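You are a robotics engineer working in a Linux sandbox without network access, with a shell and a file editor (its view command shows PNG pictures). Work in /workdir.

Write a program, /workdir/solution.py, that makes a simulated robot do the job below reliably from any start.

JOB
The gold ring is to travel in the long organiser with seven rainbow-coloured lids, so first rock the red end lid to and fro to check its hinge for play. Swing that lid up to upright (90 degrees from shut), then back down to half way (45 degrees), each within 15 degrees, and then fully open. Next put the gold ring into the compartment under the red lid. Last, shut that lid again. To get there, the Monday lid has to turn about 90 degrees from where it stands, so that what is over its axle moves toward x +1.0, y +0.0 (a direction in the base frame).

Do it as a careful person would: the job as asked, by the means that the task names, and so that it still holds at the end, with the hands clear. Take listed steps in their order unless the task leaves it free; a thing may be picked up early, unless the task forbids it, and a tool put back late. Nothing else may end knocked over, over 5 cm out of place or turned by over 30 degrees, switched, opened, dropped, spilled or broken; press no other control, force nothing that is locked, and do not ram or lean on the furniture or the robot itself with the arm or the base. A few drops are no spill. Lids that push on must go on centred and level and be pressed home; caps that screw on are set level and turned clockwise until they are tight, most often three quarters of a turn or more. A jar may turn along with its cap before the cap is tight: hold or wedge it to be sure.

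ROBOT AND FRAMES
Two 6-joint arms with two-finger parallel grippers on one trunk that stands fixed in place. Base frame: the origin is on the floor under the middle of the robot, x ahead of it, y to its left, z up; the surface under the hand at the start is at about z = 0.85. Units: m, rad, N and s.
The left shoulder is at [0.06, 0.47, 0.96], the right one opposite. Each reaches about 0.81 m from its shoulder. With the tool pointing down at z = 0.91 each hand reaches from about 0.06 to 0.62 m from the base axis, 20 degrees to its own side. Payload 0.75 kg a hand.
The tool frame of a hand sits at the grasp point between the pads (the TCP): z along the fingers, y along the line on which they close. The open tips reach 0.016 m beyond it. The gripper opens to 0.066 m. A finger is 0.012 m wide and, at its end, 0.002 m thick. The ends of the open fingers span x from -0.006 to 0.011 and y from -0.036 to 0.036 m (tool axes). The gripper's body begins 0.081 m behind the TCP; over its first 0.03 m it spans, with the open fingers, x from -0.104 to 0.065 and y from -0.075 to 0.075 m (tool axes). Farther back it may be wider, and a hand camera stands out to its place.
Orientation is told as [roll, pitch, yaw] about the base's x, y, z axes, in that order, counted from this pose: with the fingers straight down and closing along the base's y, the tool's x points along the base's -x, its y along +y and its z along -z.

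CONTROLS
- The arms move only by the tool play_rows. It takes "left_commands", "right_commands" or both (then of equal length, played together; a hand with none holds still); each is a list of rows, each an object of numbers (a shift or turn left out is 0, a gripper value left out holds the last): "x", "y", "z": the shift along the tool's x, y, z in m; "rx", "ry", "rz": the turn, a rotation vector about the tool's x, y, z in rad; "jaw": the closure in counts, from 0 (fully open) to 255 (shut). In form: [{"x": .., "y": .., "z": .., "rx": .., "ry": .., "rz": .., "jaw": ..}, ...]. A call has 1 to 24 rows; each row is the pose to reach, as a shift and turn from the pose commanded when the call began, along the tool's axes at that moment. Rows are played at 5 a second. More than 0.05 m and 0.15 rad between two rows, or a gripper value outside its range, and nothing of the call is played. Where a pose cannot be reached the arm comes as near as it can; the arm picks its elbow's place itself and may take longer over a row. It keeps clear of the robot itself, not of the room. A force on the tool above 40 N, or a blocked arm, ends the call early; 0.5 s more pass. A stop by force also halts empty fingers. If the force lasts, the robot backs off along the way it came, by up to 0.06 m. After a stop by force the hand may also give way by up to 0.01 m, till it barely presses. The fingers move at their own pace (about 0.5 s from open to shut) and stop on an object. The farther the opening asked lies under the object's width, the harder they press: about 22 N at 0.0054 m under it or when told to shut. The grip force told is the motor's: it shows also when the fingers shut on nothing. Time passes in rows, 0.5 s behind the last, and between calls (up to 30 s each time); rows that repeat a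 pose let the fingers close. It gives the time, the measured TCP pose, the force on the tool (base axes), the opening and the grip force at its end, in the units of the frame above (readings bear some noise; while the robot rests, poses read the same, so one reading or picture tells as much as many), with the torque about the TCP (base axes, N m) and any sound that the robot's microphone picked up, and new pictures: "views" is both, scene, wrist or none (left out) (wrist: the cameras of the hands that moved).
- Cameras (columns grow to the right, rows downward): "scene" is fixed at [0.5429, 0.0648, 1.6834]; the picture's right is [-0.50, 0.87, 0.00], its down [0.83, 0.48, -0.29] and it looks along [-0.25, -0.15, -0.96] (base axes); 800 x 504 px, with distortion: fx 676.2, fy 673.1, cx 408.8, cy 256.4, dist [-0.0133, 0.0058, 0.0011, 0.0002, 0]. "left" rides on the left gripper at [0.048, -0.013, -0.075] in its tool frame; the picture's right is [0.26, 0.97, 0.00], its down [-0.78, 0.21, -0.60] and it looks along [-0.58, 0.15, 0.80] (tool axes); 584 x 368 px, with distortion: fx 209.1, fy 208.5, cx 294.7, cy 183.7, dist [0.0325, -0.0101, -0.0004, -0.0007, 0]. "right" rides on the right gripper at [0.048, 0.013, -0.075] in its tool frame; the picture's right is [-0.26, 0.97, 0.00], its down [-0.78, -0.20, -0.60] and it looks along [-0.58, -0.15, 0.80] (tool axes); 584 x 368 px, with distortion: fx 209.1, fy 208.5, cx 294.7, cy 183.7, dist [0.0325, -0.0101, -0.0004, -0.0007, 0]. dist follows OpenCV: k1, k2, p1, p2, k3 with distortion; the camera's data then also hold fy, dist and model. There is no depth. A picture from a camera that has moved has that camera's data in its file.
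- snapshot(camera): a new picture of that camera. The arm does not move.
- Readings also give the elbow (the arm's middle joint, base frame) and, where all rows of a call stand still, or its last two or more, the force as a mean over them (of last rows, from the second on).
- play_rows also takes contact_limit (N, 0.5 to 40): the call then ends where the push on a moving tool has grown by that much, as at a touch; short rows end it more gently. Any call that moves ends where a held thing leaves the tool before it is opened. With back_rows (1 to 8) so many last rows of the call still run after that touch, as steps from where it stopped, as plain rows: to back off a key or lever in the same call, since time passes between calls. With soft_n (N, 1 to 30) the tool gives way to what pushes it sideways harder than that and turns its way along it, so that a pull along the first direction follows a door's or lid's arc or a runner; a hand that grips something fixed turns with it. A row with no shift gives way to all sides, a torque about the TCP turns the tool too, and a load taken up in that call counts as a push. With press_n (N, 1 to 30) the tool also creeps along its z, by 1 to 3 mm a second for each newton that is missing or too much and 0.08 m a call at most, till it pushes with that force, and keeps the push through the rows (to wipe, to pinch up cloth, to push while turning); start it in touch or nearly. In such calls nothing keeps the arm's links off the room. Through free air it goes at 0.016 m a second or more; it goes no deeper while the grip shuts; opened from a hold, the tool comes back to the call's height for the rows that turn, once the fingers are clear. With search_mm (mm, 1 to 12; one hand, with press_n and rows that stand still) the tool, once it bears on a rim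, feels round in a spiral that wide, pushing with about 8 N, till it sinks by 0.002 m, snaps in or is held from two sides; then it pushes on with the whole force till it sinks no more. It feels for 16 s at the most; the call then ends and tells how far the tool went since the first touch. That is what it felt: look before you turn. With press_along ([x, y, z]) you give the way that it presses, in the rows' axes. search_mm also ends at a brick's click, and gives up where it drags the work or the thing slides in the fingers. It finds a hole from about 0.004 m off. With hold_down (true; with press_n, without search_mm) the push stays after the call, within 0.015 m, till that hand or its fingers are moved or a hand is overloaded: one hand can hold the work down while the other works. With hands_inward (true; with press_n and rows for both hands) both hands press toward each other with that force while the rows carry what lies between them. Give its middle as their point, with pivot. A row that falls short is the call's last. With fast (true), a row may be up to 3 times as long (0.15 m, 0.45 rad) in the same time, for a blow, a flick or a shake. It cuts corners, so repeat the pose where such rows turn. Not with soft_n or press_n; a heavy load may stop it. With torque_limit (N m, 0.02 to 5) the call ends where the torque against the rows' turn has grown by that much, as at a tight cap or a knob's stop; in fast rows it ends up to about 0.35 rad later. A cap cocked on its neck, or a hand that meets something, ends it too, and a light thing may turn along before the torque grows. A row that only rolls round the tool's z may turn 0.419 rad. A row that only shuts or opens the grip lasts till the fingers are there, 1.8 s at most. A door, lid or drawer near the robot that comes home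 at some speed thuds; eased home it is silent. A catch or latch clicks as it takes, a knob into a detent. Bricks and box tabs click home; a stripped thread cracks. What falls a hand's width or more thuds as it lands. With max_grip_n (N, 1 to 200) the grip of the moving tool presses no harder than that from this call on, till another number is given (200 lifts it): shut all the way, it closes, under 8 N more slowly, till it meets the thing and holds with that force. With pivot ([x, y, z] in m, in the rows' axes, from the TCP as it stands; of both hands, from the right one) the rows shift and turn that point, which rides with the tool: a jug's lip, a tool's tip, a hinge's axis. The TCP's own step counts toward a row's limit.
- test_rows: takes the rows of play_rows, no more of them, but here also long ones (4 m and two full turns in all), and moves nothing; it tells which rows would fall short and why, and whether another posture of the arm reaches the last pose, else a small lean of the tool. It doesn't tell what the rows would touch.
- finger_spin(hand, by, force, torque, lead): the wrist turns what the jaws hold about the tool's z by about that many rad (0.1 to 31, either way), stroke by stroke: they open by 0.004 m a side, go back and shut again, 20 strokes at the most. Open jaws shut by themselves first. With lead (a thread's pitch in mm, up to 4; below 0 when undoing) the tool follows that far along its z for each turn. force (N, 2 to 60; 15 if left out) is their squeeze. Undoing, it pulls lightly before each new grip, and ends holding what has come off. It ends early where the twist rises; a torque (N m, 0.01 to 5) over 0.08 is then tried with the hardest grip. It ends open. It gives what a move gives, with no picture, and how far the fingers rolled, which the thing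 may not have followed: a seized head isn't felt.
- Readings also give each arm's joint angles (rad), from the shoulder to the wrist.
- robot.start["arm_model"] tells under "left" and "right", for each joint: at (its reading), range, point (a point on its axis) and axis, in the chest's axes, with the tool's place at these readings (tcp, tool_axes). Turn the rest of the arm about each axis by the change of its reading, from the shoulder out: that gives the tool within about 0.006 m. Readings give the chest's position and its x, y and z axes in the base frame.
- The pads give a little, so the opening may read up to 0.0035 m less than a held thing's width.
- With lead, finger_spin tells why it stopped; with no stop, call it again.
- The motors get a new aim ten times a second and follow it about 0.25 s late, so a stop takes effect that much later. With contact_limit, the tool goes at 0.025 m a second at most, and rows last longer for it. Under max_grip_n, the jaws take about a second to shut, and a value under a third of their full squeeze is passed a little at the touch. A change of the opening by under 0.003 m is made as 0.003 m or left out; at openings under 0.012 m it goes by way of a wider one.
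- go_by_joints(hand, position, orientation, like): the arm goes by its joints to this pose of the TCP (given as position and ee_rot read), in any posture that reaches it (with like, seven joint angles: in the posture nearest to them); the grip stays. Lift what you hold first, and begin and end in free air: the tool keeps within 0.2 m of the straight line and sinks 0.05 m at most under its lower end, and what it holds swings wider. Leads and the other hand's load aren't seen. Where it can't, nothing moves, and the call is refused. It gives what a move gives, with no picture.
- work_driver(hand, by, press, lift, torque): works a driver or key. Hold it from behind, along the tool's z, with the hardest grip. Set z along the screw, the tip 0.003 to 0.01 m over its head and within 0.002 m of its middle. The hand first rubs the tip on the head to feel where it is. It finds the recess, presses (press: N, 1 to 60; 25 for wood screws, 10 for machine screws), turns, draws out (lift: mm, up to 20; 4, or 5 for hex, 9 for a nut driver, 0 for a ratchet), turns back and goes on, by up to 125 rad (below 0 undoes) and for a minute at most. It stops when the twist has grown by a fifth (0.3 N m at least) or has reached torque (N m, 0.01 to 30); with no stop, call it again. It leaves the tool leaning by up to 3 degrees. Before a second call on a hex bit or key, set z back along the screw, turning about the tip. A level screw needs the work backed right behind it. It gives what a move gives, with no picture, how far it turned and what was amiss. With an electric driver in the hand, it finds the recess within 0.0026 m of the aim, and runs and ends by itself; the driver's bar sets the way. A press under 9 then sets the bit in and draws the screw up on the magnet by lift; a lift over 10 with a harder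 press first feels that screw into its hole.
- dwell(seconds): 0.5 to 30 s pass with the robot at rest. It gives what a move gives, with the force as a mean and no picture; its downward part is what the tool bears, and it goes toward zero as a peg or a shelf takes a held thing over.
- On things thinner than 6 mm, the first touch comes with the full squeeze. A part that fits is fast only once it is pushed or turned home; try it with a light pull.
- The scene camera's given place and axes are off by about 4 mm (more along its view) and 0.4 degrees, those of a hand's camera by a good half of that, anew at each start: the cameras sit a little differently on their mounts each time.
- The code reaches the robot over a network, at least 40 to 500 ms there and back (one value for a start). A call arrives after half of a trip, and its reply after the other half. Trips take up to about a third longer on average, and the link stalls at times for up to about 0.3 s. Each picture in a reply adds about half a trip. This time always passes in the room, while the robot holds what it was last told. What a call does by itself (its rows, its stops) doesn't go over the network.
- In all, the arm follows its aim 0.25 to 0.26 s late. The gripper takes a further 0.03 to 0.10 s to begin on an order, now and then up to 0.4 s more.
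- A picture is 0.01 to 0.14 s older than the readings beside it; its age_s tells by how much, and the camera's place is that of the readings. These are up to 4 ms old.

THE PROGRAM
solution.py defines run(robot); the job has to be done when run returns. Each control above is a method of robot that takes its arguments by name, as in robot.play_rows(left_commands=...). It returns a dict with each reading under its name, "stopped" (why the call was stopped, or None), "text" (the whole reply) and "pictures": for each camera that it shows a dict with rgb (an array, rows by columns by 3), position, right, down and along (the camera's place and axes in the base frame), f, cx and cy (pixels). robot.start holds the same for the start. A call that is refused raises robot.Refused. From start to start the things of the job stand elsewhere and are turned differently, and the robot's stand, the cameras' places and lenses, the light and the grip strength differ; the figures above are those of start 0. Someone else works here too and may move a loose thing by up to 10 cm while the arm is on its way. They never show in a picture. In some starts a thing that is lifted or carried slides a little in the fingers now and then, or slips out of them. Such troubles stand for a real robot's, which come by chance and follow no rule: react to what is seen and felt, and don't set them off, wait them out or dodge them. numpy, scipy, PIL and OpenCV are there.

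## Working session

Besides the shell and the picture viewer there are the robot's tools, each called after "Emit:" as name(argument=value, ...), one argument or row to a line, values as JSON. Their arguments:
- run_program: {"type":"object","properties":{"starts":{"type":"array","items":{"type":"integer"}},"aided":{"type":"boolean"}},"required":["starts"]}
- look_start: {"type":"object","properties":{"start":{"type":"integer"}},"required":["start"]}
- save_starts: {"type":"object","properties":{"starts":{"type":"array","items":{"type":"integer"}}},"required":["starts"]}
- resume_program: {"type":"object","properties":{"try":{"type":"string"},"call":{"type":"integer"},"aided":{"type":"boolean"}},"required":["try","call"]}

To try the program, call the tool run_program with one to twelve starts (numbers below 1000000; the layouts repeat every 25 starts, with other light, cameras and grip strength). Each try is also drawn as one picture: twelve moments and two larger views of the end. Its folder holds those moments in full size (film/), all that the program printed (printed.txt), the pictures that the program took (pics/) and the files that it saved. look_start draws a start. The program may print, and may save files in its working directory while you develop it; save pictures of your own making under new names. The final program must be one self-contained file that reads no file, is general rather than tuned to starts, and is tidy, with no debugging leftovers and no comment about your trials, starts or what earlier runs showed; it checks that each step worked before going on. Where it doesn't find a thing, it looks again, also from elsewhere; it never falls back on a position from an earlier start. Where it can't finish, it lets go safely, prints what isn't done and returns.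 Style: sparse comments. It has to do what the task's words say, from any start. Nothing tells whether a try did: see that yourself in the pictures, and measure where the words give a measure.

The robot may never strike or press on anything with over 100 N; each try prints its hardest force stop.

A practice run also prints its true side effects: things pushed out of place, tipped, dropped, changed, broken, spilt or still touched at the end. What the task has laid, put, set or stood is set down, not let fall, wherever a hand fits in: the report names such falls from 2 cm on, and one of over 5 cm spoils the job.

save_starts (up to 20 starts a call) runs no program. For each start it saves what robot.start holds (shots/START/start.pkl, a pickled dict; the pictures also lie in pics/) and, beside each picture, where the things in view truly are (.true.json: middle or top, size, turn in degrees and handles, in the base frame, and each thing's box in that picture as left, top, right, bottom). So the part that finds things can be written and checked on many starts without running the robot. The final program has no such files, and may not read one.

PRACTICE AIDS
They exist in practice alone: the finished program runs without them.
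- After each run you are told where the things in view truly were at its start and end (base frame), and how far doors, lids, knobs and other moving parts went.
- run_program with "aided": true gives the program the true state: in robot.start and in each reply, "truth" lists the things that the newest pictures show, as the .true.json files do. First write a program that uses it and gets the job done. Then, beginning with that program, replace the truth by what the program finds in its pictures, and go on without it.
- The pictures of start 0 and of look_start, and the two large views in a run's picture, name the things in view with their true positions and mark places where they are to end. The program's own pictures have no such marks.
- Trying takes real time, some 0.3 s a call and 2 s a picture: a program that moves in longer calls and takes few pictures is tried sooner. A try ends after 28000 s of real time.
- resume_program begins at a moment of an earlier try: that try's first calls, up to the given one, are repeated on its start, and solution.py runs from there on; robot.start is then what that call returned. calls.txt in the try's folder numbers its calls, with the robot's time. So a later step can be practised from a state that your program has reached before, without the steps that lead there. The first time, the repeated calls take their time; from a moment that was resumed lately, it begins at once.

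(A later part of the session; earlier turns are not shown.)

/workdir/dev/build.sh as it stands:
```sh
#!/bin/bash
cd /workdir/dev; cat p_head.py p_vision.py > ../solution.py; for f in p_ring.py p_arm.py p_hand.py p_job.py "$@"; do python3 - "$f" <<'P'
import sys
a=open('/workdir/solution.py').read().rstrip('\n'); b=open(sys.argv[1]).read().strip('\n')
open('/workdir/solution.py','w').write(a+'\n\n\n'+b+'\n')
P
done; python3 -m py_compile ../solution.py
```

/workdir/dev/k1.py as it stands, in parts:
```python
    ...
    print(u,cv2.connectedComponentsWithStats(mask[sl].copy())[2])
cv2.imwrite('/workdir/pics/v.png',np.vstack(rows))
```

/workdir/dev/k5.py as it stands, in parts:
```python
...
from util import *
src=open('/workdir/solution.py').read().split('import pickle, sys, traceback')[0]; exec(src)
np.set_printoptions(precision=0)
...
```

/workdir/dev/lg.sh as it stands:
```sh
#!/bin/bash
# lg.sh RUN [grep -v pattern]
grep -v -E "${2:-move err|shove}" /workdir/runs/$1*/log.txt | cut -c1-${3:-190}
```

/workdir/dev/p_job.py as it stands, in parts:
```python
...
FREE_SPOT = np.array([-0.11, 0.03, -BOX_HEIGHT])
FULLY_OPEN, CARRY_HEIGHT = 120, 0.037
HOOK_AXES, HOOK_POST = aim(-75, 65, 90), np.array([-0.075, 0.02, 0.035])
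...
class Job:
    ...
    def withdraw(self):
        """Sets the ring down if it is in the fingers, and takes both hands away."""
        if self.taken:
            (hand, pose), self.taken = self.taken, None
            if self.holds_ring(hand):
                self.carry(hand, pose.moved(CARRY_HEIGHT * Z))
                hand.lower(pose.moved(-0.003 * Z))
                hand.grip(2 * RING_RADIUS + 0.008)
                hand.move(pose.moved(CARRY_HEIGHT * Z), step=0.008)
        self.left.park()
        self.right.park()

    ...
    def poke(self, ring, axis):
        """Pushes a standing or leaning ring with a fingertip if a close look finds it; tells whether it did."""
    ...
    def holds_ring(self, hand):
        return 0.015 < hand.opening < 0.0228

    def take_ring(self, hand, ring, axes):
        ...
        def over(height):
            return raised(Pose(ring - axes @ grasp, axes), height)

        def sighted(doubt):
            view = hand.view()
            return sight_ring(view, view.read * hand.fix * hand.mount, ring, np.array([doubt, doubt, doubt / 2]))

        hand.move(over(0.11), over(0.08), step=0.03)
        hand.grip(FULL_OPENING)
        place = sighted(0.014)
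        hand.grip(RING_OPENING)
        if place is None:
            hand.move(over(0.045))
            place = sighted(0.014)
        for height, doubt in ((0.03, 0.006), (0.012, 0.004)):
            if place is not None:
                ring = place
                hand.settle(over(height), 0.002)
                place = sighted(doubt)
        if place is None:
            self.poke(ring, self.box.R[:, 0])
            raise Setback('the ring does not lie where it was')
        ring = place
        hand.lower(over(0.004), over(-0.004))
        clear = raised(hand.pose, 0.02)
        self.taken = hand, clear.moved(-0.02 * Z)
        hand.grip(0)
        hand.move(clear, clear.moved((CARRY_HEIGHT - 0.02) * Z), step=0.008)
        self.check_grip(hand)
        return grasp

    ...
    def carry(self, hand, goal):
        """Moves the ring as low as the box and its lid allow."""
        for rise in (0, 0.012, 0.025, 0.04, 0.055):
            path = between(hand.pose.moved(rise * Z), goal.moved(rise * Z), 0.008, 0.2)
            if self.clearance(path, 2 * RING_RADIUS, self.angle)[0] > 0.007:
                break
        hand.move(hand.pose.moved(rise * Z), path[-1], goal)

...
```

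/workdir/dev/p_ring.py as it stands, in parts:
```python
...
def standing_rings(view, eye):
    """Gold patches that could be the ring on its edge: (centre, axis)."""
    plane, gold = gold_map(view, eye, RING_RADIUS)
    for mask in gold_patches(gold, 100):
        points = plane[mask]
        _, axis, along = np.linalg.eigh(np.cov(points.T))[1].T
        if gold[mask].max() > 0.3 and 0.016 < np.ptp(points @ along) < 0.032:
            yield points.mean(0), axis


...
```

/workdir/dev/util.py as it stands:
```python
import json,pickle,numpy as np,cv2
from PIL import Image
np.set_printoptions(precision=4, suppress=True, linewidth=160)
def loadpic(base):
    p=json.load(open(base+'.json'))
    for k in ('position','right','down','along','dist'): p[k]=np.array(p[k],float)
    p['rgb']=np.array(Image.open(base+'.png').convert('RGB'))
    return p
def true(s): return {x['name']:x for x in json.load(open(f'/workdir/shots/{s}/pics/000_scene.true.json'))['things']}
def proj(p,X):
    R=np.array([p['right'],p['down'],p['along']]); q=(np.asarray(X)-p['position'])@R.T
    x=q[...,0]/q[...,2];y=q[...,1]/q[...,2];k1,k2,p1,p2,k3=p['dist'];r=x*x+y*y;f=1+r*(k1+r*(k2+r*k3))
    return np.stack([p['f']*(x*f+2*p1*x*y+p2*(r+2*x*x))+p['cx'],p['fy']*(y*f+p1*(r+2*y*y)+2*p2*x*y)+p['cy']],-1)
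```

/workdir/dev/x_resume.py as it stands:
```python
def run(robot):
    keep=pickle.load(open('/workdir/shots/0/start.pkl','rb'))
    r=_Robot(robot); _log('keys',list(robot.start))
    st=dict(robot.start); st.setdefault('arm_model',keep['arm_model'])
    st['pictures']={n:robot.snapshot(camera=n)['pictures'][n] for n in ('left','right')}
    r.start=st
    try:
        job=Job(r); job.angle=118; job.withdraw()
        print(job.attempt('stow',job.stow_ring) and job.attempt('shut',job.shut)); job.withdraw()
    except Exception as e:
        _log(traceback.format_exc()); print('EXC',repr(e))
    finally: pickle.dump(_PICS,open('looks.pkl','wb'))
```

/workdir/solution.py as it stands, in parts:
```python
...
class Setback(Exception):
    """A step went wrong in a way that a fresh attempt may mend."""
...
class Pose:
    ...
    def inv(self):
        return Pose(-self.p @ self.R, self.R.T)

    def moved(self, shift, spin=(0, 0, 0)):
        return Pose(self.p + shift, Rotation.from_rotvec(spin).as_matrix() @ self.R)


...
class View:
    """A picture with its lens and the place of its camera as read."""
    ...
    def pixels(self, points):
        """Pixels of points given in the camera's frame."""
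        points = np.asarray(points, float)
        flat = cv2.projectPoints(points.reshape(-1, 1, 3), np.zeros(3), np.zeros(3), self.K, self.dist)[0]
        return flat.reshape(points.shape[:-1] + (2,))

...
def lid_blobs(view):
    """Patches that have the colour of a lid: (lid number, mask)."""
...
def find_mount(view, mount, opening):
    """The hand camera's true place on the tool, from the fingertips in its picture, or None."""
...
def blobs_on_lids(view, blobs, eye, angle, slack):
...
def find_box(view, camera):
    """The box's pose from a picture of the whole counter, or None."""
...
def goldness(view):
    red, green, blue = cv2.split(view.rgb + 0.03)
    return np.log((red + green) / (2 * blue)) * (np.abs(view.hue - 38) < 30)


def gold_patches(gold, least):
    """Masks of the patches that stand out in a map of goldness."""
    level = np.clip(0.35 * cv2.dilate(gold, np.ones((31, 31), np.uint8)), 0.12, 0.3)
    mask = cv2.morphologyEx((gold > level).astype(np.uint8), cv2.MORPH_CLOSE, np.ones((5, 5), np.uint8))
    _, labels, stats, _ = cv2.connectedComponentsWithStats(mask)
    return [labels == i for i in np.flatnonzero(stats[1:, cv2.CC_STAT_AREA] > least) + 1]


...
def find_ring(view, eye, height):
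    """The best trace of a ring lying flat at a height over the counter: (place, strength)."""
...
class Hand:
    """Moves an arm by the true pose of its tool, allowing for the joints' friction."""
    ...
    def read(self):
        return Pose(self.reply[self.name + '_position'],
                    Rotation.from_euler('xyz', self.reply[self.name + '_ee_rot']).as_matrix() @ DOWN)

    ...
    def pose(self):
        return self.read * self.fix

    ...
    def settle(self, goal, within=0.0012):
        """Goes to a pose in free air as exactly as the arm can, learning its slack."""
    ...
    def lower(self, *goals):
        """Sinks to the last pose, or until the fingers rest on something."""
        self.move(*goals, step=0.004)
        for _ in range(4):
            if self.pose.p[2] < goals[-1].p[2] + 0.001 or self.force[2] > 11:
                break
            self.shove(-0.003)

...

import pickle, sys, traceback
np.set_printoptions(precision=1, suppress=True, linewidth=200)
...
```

```bash
cd /workdir/dev; ./lg.sh 035 'move err|shove|well|look d|find_ring|survey|plan none' 400 | sed -E 's/array//g; s/\(\[(6[0-9][0-9]|7[0-9][0-9]|5[5-9][0-9])[^)]*\), \([^)]*\)\)//g' | cut -c1-200 | sed -n '2,62p'
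```

```text
[5]    r grip 66.0 -> 66.0
[8] == shift_ring []
[8] == draw_down [55]
[9]    l grip 66.0 -> 66.0
[22]    r grip 66.0 -> 66.0
[25] == shift_ring []
[25] plan right take [ 64.3   0.  -76.6] put [ 64.3   0.  -76.6] ring in box [-50.4 -10.6 -21. ]
[25] == take_ring ['right']
[27]    r grip 66.0 -> 66.0
[28] ring (([444.5, -44.3, 858.4]), 'd', ([ 2.7, -1.1,  5.4]), 0) T 45.1 [0.506, -0.034, 0.874] (-90.0, 0) ([0.451, -0.048, 0.86], 57)
[29]    r grip 38.0 -> 37.8
[33] ring None T 45.1 [0.506, -0.034, 0.874] (-90.0, 0) ([0.451, -0.048, 0.86], 57)
[33] == poke []
[35]    l grip 66.0 -> 66.0
[37] standing [(([ 714.7, -308. ,  861. ]), ([84. , 54.2, -0. ]))] T 45.1 [0.506, -0.034, 0.874] (-90.0, 0) ([0.451, -0.048, 0.86], 57)
[38] !! SETBACK the ring does not lie where it was
[41]    r grip 66.0 -> 66.0
[44] == shift_ring []
[44] plan right take [ 64.3   0.  -76.6] put [ 64.3   0.  -76.6] ring in box [-50.4 -10.6 -21. ]
[44] == take_ring ['right']
[46]    r grip 66.0 -> 66.0
[47] ring (([444.5, -44.6, 858.1]), 'd', ([ 2.7, -1.4,  5.1]), 0) T 45.1 [0.506, -0.034, 0.874] (-90.0, 0) ([0.451, -0.048, 0.86], 57)
[48]    r grip 38.0 -> 37.8
[52] ring None T 45.1 [0.506, -0.034, 0.874] (-90.0, 0) ([0.451, -0.048, 0.86], 57)
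[52] == poke []
[54]    l grip 66.0 -> 66.0
[56] standing [(, (([ 714.8, -308.1,  861. ]), ([83.6, 54.8, -0. ]))] T 45.1 [0.506, -0.034, 0.874] (-90.0, 0) ([0.451, -0.048, 0.86], 57)
[57] !! SETBACK the ring does not lie where it was
[60]    r grip 66.0 -> 66.0
[63] == shift_ring []
[63] plan right take [ 64.3   0.  -76.6] put [ 64.3   0.  -76.6] ring in box [-50.4 -10.6 -21. ]
[63] == take_ring ['right']
[65]    r grip 66.0 -> 66.0
[66] ring (([444.6, -44.4, 858.2]), 'd', ([ 2.8, -1.2,  5.2]), 0) T 45.1 [0.506, -0.034, 0.874] (-90.0, 0) ([0.451, -0.048, 0.86], 57)
[67]    r grip 38.0 -> 37.8
[69] ring None T 45.1 [0.506, -0.034, 0.874] (-90.0, 0) ([0.451, -0.048, 0.86], 57)
[69] == poke []
[71]    l grip 66.0 -> 66.0
[73] standing [(, (([ 714.4, -307.7,  861. ]), ([81.9, 57.4, -0. ]))] T 45.1 [0.506, -0.034, 0.874] (-90.0, 0) ([0.451, -0.048, 0.86], 57)
[74] !! SETBACK the ring does not lie where it was
[77]    r grip 66.0 -> 66.0
[80] == shift_ring []
[80] plan right take [ 64.3   0.  -76.6] put [ 64.3   0.  -76.6] ring in box [-50.4 -10.6 -21. ]
[80] == take_ring ['right']
[82]    r grip 66.0 -> 66.0
[83] ring (([445.1, -44.3, 857.4]), 'd', ([ 3.3, -1.1,  4.4]), 0) T 45.1 [0.506, -0.034, 0.874] (-90.0, 0) ([0.451, -0.048, 0.86], 57)
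[84]    r grip 38.0 -> 37.8
[86] ring None T 45.1 [0.506, -0.034, 0.874] (-90.0, 0) ([0.451, -0.048, 0.86], 57)
[86] == poke []
[88]    l grip 66.0 -> 66.0
[90] standing [(, (, (([ 715. , -308.1,  861. ]), ([87.1, 49.1, -0. ]))] T 45.1 [0.506, -0.034, 0.874] (-90.0, 0) ([0.451, -0.048, 0.86], 57)
[91] !! SETBACK the ring does not lie where it was
[94]    r grip 66.0 -> 66.0
[97] == shift_ring []
[97] plan right take [ 42.3   0.  -90.6] put [ 42.3   0.  -90.6] ring in box [-49.7  -9.9 -21. ]
[97] == take_ring ['right']
[99]    r grip 66.0 -> 66.0
[100] ring None T 45.1 [0.506, -0.034, 0.874] (-90.0, 0) ([0.451, -0.048, 0.86], 57)
[101]    r grip 38.0 -> 37.8
[103] ring (([447.1, -43.9, 859.3]), 'd', ([ 4.6, -1.4,  6.3]), 0) T 45.1 [0.506, -0.034, 0.874] (-90.0, 0) ([0.451, -0.048, 0.86], 57)
[105] ring (([446.9, -43.9, 860. ]), 'd', ([-0.2, -0. ,  0.7]), 0) T 45.1 [0.506, -0.034, 0.874] (-90.0, 0) ([0.451, -0.048, 0.86], 57)
```

```bash
cd /workdir; ls runs/035_start243/pics | grep png | sed -n '1,60p' | tr '\n' ' '; python3 - <<'E'
import sys,glob; sys.path.insert(0,'/workdir/dev')
from util import *
src=open('/workdir/solution.py').read().split('import pickle, sys, traceback')[0]; exec(src)
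fs=[f for f in sorted(glob.glob('runs/035_start243/pics/*.json')) if 'true' not in f and ('left' in f or 'right' in f)]
a=[];b=[]
for f in fs:
    p=loadpic(f[:-5]); d=np.linalg.norm(p['position']-[0.451,-0.048,0.86])
    if d<0.2 and len(a)<40:
        u=proj(p,[0.447,-0.046,0.86]).astype(int); v=View(p)
        if not(60<u[0]<524 and 20<u[1]<340): continue
        m=np.zeros(v.dark.shape,np.uint8)
        for k in gold_patches(goldness(v),40): m|=k.astype(np.uint8)
        im=np.dstack([p['rgb'][...,::-1],m*255]); im=cv2.copyMakeBorder(np.ascontiguousarray(im),60,60,60,60,cv2.BORDER_CONSTANT)[u[1]:u[1]+120,u[0]:u[0]+120]
        c=cv2.resize(np.vstack([im[...,:3],np.dstack([im[...,3]]*3)]),None,fx=1.5,fy=1.5); cv2.putText(c,f.split('/')[-1][:5],(2,14),0,0.5,(255,0,0),1); a.append(c)
print(len(a))
cv2.imwrite('pics/v.png',np.hstack(a[2:10]))
E
```

```text
117_scene.png 118_left.png 119_right.png 120_left.png 121_right.png 122_scene.png 123_scene.png 126_right.png 131_left.png 134_left.png 140_left.png 144_scene.png 147_right.png 152_right.png 157_right.png 162_left.png 164_scene.png 165_scene.png 168_right.png 173_right.png 178_right.png 183_left.png 185_scene.png 186_scene.png 189_right.png 194_right.png 197_right.png 202_left.png 204_scene.png 205_scene.png 208_right.png 212_right.png 216_right.png 220_left.png 223_scene.png 224_scene.png 227_right.png 231_right.png 235_right.png 237_right.png 239_right.png 244_scene.png 245_scene.png 248_right.png 250_right.png 257_right.png 259_scene.png 262_right.png 265_right.png 269_right.png 276_right.png 278_right.png 280_right.png 290_scene.png 293_left.png 295_left.png 302_left.png 314_right.png 31
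```

View /workdir/pics/v.png

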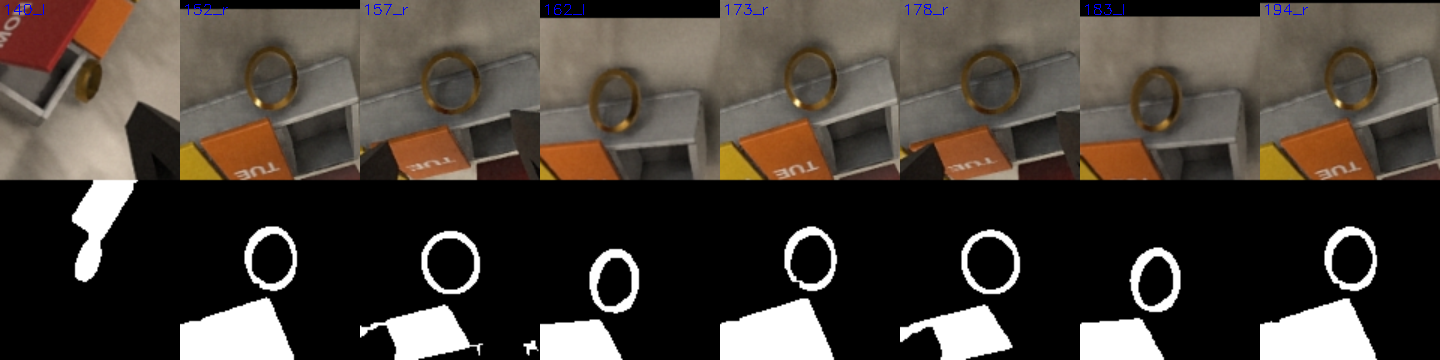

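```bash
cd /workdir/dev; python3 - <<'E'
s=open('p_job.py').read()
old=s[s.index('        for height, doubt in ((0.03, 0.006), (0.012, 0.004)):'):s.index('        hand.lower(over(0.004), over(-0.004))')]
new='''        if place is None:
            self.poke(ring, self.box.R[:, 0])
            raise Setback('the ring does not lie where it was')
        ring = place
        for height, doubt in ((0.03, 0.006), (0.012, 0.004)):
            hand.settle(over(height), 0.002)
            place = sighted(doubt)
            ring = ring if place is None else place
'''
s=s.replace(old,new)
s=s.replace('''            if self.holds_ring(hand):
                self.carry(hand, pose.moved(CARRY_HEIGHT * Z))''','''            if 0.001 < hand.opening < 0.0228:
                self.carry(hand, pose.moved(CARRY_HEIGHT * Z))''')
s=s.replace("0.001 < hand.opening < 0.0228","0.001 < hand.opening < RING_WIDEST").replace("0.015 < hand.opening < 0.0228","0.015 < hand.opening < RING_WIDEST")
s=s.replace("FULLY_OPEN, CARRY_HEIGHT = 120, 0.037","FULLY_OPEN, CARRY_HEIGHT, RING_WIDEST = 120, 0.037, 0.0228")
open('p_job.py','w').write(s)
s=open('p_ring.py').read()
s=s.replace("np.ptp(points @ along) < 0.032","np.ptp(points @ along) < 0.043")
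open('p_ring.py','w').write(s)
E
./build.sh x_debug.py x_resume.py; python3 - <<'E'
import sys,glob; sys.path.insert(0,'/workdir/dev')
from util import *
src=open('/workdir/solution.py').read().split('import pickle, sys, traceback')[0]; exec(src)
for n in ('162_left','183_left','202_left','220_left'):
    v=View(loadpic('/workdir/runs/035_start243/pics/'+n)); print([c*1e3 for c,a in standing_rings(v,v.pose) if c[0]<0.5])
E
```

```text
[array([451.7758, -55.0874, 861.    ])]
[array([345.6779, -29.7452, 861.    ]), array([451.9258, -55.1935, 861.    ])]
[array([451.5278, -55.1398, 861.    ])]
[array([451.8622, -55.1217, 861.    ])]
```

Emit:
resume_program(
  try="030_start243",
  call=94,
  aided=true,
)

```text
start 243: the program ran to its end; ended at 329 s after 113 calls; force stops 0; side effects: none; picture: runs/036_start243/film.png
truly, at the start (base frame, m): Monday lid middle [0.477, -0.036, 0.876], turned to -0.0 degrees (shut 0.0, open 120.0); gold ring middle [0.346, -0.13, 0.853], turned 153.0 degrees; Monday compartment top [0.48, -0.036, 0.853], turned -90.0 degrees; Thursday lid middle [0.477, -0.14, 0.876], turned to -0.0 degrees (shut 0.0, open 120.0); Wednesday lid middle [0.477, -0.105, 0.876], turned to -0.0 degrees (shut 0.0, open 120.0); Friday lid middle [0.477, -0.175, 0.876], turned to -0.0 degrees (shut 0.0, open 120.0); Tuesday lid middle [0.477, -0.071, 0.876], turned to -0.0 degrees (shut 0.0, open 120.0); Saturday lid middle [0.477, -0.209, 0.876], turned to -0.0 degrees (shut 0.0, open 120.0); weekly pill organiser middle [0.48, -0.14, 0.862], turned -90.0 degrees; Sunday lid middle [0.477, -0.244, 0.876], turned to -0.0 degrees (shut 0.0, open 120.0); travel bottle cap middle [0.61, 0.18, 0.968], turned -80.0 degrees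; mixing cup middle [0.6, 0.07, 0.885], turned -90.0 degrees; travel bottle middle [0.61, 0.18, 0.911], turned -80.0 degrees; measuring jug middle [0.63, 0.33, 0.922], turned 110.0 degrees; hand wash bottle pump middle [0.715, 0.08, 1.009], slid to -0.0 (shut 0.0, open 0.012)
truly, at the end (base frame, m): Monday lid middle [0.483, -0.035, 0.876], turned to -0.0 degrees (shut 0.0, open 120.0); gold ring middle [0.488, -0.034, 0.856], turned 115.0 degrees; Monday compartment top [0.486, -0.036, 0.853], turned -91.0 degrees; Sunday lid middle [0.48, -0.243, 0.876], turned to -0.0 degrees (shut 0.0, open 120.0); Saturday lid middle [0.481, -0.208, 0.876], turned to -0.0 degrees (shut 0.0, open 120.0); Friday lid middle [0.481, -0.174, 0.876], turned to -0.0 degrees (shut 0.0, open 120.0); Thursday lid middle [0.482, -0.139, 0.876], turned to -0.0 degrees (shut 0.0, open 120.0); weekly pill organiser middle [0.485, -0.139, 0.862], turned -91.0 degrees; Wednesday lid middle [0.482, -0.105, 0.876], turned to -0.0 degrees (shut 0.0, open 120.0); Tuesday lid middle [0.483, -0.07, 0.876], turned to -0.0 degrees (shut 0.0, open 120.0); travel bottle cap middle [0.61, 0.18, 0.968], turned -80.0 degrees; travel bottle middle [0.61, 0.18, 0.911], turned -80.0 degrees; measuring jug middle [0.63, 0.33, 0.922], turned 110.0 degrees
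truly, parts that move: Monday lid turns from 0 (shut) to 120 (open) degrees: -0 at the start, -0 to 120 on the way, -0 at the end; Thursday lid turns from 0 (shut) to 120 (open) degrees: -0 at the start, -0 to -0 on the way, -0 at the end; Wednesday lid turns from 0 (shut) to 120 (open) degrees: -0 at the start, -0 to -0 on the way, -0 at the end; Friday lid turns from 0 (shut) to 120 (open) degrees: -0 at the start, -0 to -0 on the way, -0 at the end; Tuesday lid turns from 0 (shut) to 120 (open) degrees: -0 at the start, -0 to -0 on the way, -0 at the end; Saturday lid turns from 0 (shut) to 120 (open) degrees: -0 at the start, -0 to -0 on the way, -0 at the end; Sunday lid turns from 0 (shut) to 120 (open) degrees: -0 at the start, -0 to -0 on the way, -0 at the end; hand wash bottle pump slides from 0 (shut) to 12 (open) mm: -0 at the start, -0 to -0 on the way, -0 at the end
True
```

```bash
cd /workdir; cat > dev/k6.py <<'E'
import sys,glob,re; sys.path.insert(0,'/workdir/dev')
from util import *
src=open('/workdir/solution.py').read().split('import pickle, sys, traceback')[0]; exec(src)
cols=[]
for d in sorted(glob.glob(f'/workdir/runs/{sys.argv[1]}_*')):
    log=open(d+'/log.txt').read()
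    m=list(re.finditer(r'\[(\d+)\] == put_ring',log))
    if not m: continue
    n0=int(m[-1][1]); L=[l for l in pickle.load(open(d+'/looks.pkl','rb')) if l['kind']=='box' and n0<l['n']<n0+7]
    c=[]
    for l in (L[0],L[-1]):
        v=View(l['pic']); u=v.pixels(Pose(*l['mount']).inv()([0.003,0,0.009])).astype(int)
        c.append(cv2.resize(np.ascontiguousarray(l['pic']['rgb'][u[1]-45:u[1]+35,u[0]-40:u[0]+40,::-1]),None,fx=1.8,fy=1.8))
    cols.append(np.vstack(c))
cv2.imwrite('/workdir/pics/v.png',np.hstack(cols))
E
python3 dev/k6.py 031
```

```text
(no output)
```

View /workdir/pics/v.png

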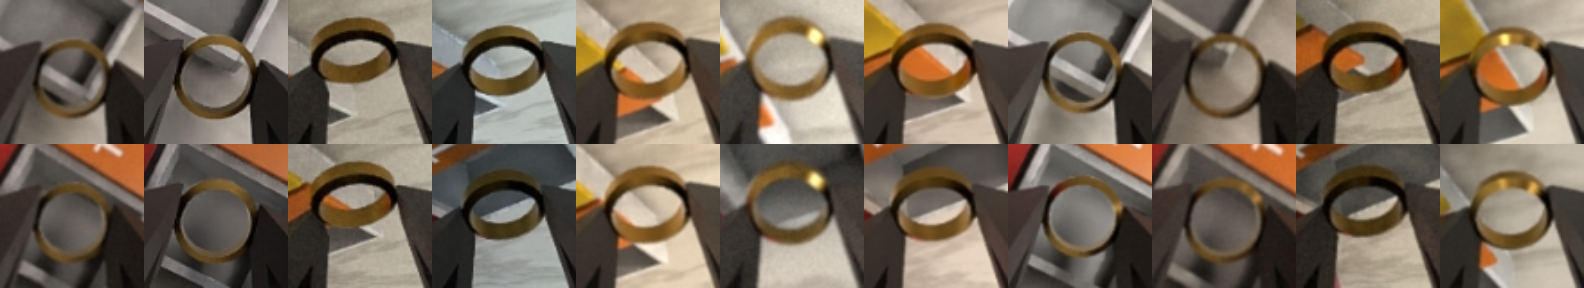

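Emit:
save_starts(
  starts=[2000,2001,2002,2003,2004,2005,2006,2007,2008,2009,2010,2011,2012,2013,2014,2015,2016,2017,2018,2019],
)

```text
shots/2000: start.pkl, pics/000_scene.true.json, pics/000_right.true.json, pics/000_left.true.json
shots/2001: start.pkl, pics/000_scene.true.json, pics/000_right.true.json, pics/000_left.true.json
shots/2002: start.pkl, pics/000_scene.true.json, pics/000_right.true.json, pics/000_left.true.json
shots/2003: start.pkl, pics/000_scene.true.json, pics/000_right.true.json, pics/000_left.true.json
shots/2004: start.pkl, pics/000_scene.true.json, pics/000_right.true.json, pics/000_left.true.json
shots/2005: start.pkl, pics/000_scene.true.json, pics/000_right.true.json, pics/000_left.true.json
shots/2006: start.pkl, pics/000_scene.true.json, pics/000_right.true.json, pics/000_left.true.json
shots/2007: start.pkl, pics/000_scene.true.json, pics/000_right.true.json, pics/000_left.true.json
shots/2008: start.pkl, pics/000_scene.true.json, pics/000_right.true.json, pics/000_left.true.json
shots/2009: start.pkl, pics/000_scene.true.json, pics/000_right.true.json, pics/000_left.true.json
shots/2010: start.pkl, pics/000_scene.true.json, pics/000_right.true.json, pics/000_left.true.json
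shots/2011: start.pkl, pics/000_scene.true.json, pics/000_right.true.json, pics/000_left.true.json
shots/2012: start.pkl, pics/000_scene.true.json, pics/000_right.true.json, pics/000_left.true.json
shots/2013: start.pkl, pics/000_scene.true.json, pics/000_right.true.json, pics/000_left.true.json
shots/2014: start.pkl, pics/000_scene.true.json, pics/000_right.true.json, pics/000_left.true.json
shots/2015: start.pkl, pics/000_scene.true.json, pics/000_right.true.json, pics/000_left.true.json
shots/2016: start.pkl, pics/000_scene.true.json, pics/000_right.true.json, pics/000_left.true.json
shots/2017: start.pkl, pics/000_scene.true.json, pics/000_right.true.json, pics/000_left.true.json
shots/2018: start.pkl, pics/000_scene.true.json, pics/000_right.true.json, pics/000_left.true.json
shots/2019: start.pkl, pics/000_scene.true.json, pics/000_right.true.json, pics/000_left.true.json
```

Emit:
save_starts(
  starts=[2020,2021,2022,2023,2024,2025,2026,2027,2028,2029,2030,2031,2032,2033,2034,2035,2036,2037,2038,2039],
)

```text
shots/2020: start.pkl, pics/000_scene.true.json, pics/000_right.true.json, pics/000_left.true.json
shots/2021: start.pkl, pics/000_scene.true.json, pics/000_right.true.json, pics/000_left.true.json
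shots/2022: start.pkl, pics/000_scene.true.json, pics/000_right.true.json, pics/000_left.true.json
shots/2023: start.pkl, pics/000_scene.true.json, pics/000_right.true.json, pics/000_left.true.json
shots/2024: start.pkl, pics/000_scene.true.json, pics/000_right.true.json, pics/000_left.true.json
shots/2025: start.pkl, pics/000_scene.true.json, pics/000_right.true.json, pics/000_left.true.json
shots/2026: start.pkl, pics/000_scene.true.json, pics/000_right.true.json, pics/000_left.true.json
shots/2027: start.pkl, pics/000_scene.true.json, pics/000_right.true.json, pics/000_left.true.json
shots/2028: start.pkl, pics/000_scene.true.json, pics/000_right.true.json, pics/000_left.true.json
shots/2029: start.pkl, pics/000_scene.true.json, pics/000_right.true.json, pics/000_left.true.json
shots/2030: start.pkl, pics/000_scene.true.json, pics/000_right.true.json, pics/000_left.true.json
shots/2031: start.pkl, pics/000_scene.true.json, pics/000_right.true.json, pics/000_left.true.json
shots/2032: start.pkl, pics/000_scene.true.json, pics/000_right.true.json, pics/000_left.true.json
shots/2033: start.pkl, pics/000_scene.true.json, pics/000_right.true.json, pics/000_left.true.json
shots/2034: start.pkl, pics/000_scene.true.json, pics/000_right.true.json, pics/000_left.true.json
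shots/2035: start.pkl, pics/000_scene.true.json, pics/000_right.true.json, pics/000_left.true.json
shots/2036: start.pkl, pics/000_scene.true.json, pics/000_right.true.json, pics/000_left.true.json
shots/2037: start.pkl, pics/000_scene.true.json, pics/000_right.true.json, pics/000_left.true.json
shots/2038: start.pkl, pics/000_scene.true.json, pics/000_right.true.json, pics/000_left.true.json
shots/2039: start.pkl, pics/000_scene.true.json, pics/000_right.true.json, pics/000_left.true.json
```

Emit:
save_starts(
  starts=[2040,2041,2042,2043,2044,2045,2046,2047,2048,2049,2050,2051,2052,2053,2054,2055,2056,2057,2058,2059],
)

```text
shots/2040: start.pkl, pics/000_scene.true.json, pics/000_right.true.json, pics/000_left.true.json
shots/2041: start.pkl, pics/000_scene.true.json, pics/000_right.true.json, pics/000_left.true.json
shots/2042: start.pkl, pics/000_scene.true.json, pics/000_right.true.json, pics/000_left.true.json
shots/2043: start.pkl, pics/000_scene.true.json, pics/000_right.true.json, pics/000_left.true.json
shots/2044: start.pkl, pics/000_scene.true.json, pics/000_right.true.json, pics/000_left.true.json
shots/2045: start.pkl, pics/000_scene.true.json, pics/000_right.true.json, pics/000_left.true.json
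shots/2046: start.pkl, pics/000_scene.true.json, pics/000_right.true.json, pics/000_left.true.json
shots/2047: start.pkl, pics/000_scene.true.json, pics/000_right.true.json, pics/000_left.true.json
shots/2048: start.pkl, pics/000_scene.true.json, pics/000_right.true.json, pics/000_left.true.json
shots/2049: start.pkl, pics/000_scene.true.json, pics/000_right.true.json, pics/000_left.true.json
shots/2050: start.pkl, pics/000_scene.true.json, pics/000_right.true.json, pics/000_left.true.json
shots/2051: start.pkl, pics/000_scene.true.json, pics/000_right.true.json, pics/000_left.true.json
shots/2052: start.pkl, pics/000_scene.true.json, pics/000_right.true.json, pics/000_left.true.json
shots/2053: start.pkl, pics/000_scene.true.json, pics/000_right.true.json, pics/000_left.true.json
shots/2054: start.pkl, pics/000_scene.true.json, pics/000_right.true.json, pics/000_left.true.json
shots/2055: start.pkl, pics/000_scene.true.json, pics/000_right.true.json, pics/000_left.true.json
shots/2056: start.pkl, pics/000_scene.true.json, pics/000_right.true.json, pics/000_left.true.json
shots/2057: start.pkl, pics/000_scene.true.json, pics/000_right.true.json, pics/000_left.true.json
shots/2058: start.pkl, pics/000_scene.true.json, pics/000_right.true.json, pics/000_left.true.json
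shots/2059: start.pkl, pics/000_scene.true.json, pics/000_right.true.json, pics/000_left.true.json
```

```bash
cd /workdir; cat > dev/k7.py <<'E'
import sys,glob,os; sys.path.insert(0,'/workdir/dev')
from util import *
src=open('/workdir/solution.py').read().split('import pickle, sys, traceback')[0]; exec(src)
np.set_printoptions(precision=2)
class R: pass
A=[]
for s in sorted(int(x) for x in os.listdir('/workdir/shots') if x.isdigit()):
    st=pickle.load(open(f'/workdir/shots/{s}/start.pkl','rb')); T=true(s)
    v=View(st['pictures']['scene']); b=find_box(v,v.pose); r,k=find_ring(v,v.pose,0)
    nl=0 if b is None else len({i for i,_ in blobs_on_lids(v,lid_blobs(v),b.inv()*v.pose,0,0.01)})
    be=np.nan if b is None else np.linalg.norm((b.p-T['Monday lid']['pivot'])[:2])*1e3
    g=T.get('gold ring'); re_=np.nan if g is None else np.linalg.norm((r-g['centre'])[:2])*1e3
    rb=R(); rb.start=st; ms=[]; nls=[]
    for n in ('left','right'):
        h=Hand(rb,n); w=View(st['pictures'][n]); ms.append(find_mount(w,h.mount,h.opening) is not None); nls.append(len({i for i,_ in lid_blobs(w)}))
    A.append((s,be,nl,re_,k,*ms,*nls))
    if not(be<14) or nl<7 or not(re_<14) or k<0.15 or not all(ms): print(s,'box err %.1f lids %d ring err %.1f strength %.2f'%(be,nl,re_,k),ms,nls)
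A=np.array(A,float); print(len(A)); print(np.nanpercentile(A[:,1:],[0,5,50,95,100],axis=0))
E
python3 dev/k7.py
```

```text
2 box err 7.3 lids 7 ring err 6.8 strength 0.21 [True, False] [5, 7]
4 box err 5.2 lids 6 ring err 5.8 strength 0.18 [True, True] [5, 6]
6 box err 5.0 lids 7 ring err 4.7 strength 0.22 [True, False] [4, 7]
7 box err 4.1 lids 7 ring err 5.8 strength 0.11 [True, True] [5, 7]
10 box err 2.5 lids 7 ring err 5.4 strength 0.17 [False, True] [6, 6]
12 box err 1.6 lids 7 ring err 2.7 strength 0.21 [True, False] [3, 7]
20 box err 3.0 lids 7 ring err 2.6 strength 0.15 [True, False] [6, 7]
21 box err 5.9 lids 7 ring err 6.3 strength 0.21 [True, False] [5, 7]
23 box err 3.6 lids 7 ring err 4.0 strength 0.16 [True, False] [6, 7]
26 box err 3.4 lids 7 ring err 3.6 strength 0.19 [True, False] [4, 7]
31 box err 6.9 lids 7 ring err 6.7 strength 0.27 [True, False] [5, 7]
34 box err 8.2 lids 6 ring err 7.4 strength 0.29 [True, True] [5, 7]
39 box err 7.6 lids 7 ring err 8.5 strength 0.13 [True, True] [3, 7]
2003 box err 5.3 lids 7 ring err 6.3 strength 0.14 [True, True] [6, 7]
2004 box err 12.2 lids 5 ring err 14.0 strength 0.21 [True, True] [4, 6]
2006 box err 8.4 lids 7 ring err 9.3 strength 0.20 [True, False] [7, 7]
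2010 box err 1.9 lids 7 ring err 3.6 strength 0.10 [True, True] [6, 6]
2013 box err 3.9 lids 7 ring err 3.6 strength 0.23 [False, True] [7, 7]
2014 box err 9.4 lids 7 ring err 9.7 strength 0.09 [True, True] [6, 6]
2016 box err 8.6 lids 7 ring err 6.5 strength 0.13 [True, True] [5, 7]
2017 box err 7.2 lids 7 ring err 6.3 strength 0.14 [True, False] [3, 7]
2020 box err 2.0 lids 7 ring err 2.3 strength 0.19 [True, False] [6, 6]
2021 box err 6.0 lids 7 ring err 5.4 strength 0.26 [True, False] [6, 7]
2024 box err 6.2 lids 7 ring err 6.1 strength 0.16 [True, False] [5, 6]
2027 box err 9.5 lids 7 ring err 10.1 strength 0.15 [True, True] [5, 7]
2029 box err 1.7 lids 7 ring err 1.9 strength 0.15 [True, True] [5, 6]
2031 box err 1.4 lids 7 ring err 0.4 strength 0.27 [True, False] [3, 7]
2032 box err 0.5 lids 7 ring err 1.2 strength 0.11 [True, True] [5, 6]
2036 box err 6.3 lids 7 ring err 6.2 strength 0.09 [True, True] [2, 7]
2041 box err 11.0 lids 6 ring err 11.2 strength 0.20 [True, True] [4, 6]
2044 box err 3.7 lids 6 ring err 4.0 strength 0.22 [True, True] [6, 6]
2046 box err 9.3 lids 7 ring err 9.9 strength 0.12 [True, False] [7, 7]
2048 box err 7.8 lids 7 ring err 7.0 strength 0.28 [True, False] [6, 7]
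2049 box err 3.7 lids 6 ring err 3.2 strength 0.24 [True, True] [5, 7]
2055 box err 1.8 lids 6 ring err 1.5 strength 0.18 [True, True] [4, 7]
2056 box err 3.9 lids 6 ring err 5.7 strength 0.23 [True, False] [2, 7]
100
[[ 0.48  5.    0.45  0.09  0.    0.    2.    6.  ]
 [ 1.58  6.    1.56  0.12  1.    0.    2.    6.  ]
 [ 5.89  7.    5.81  0.2   1.    1.    5.    7.  ]
 [ 9.52  7.   10.16  0.26  1.    1.    7.    7.  ]
 [12.88  7.   13.99  0.29  1.    1.    7.    7.  ]]
```

```bash
cd /workdir; dev/build.sh x_debug.py
```

```text
(no output)
```

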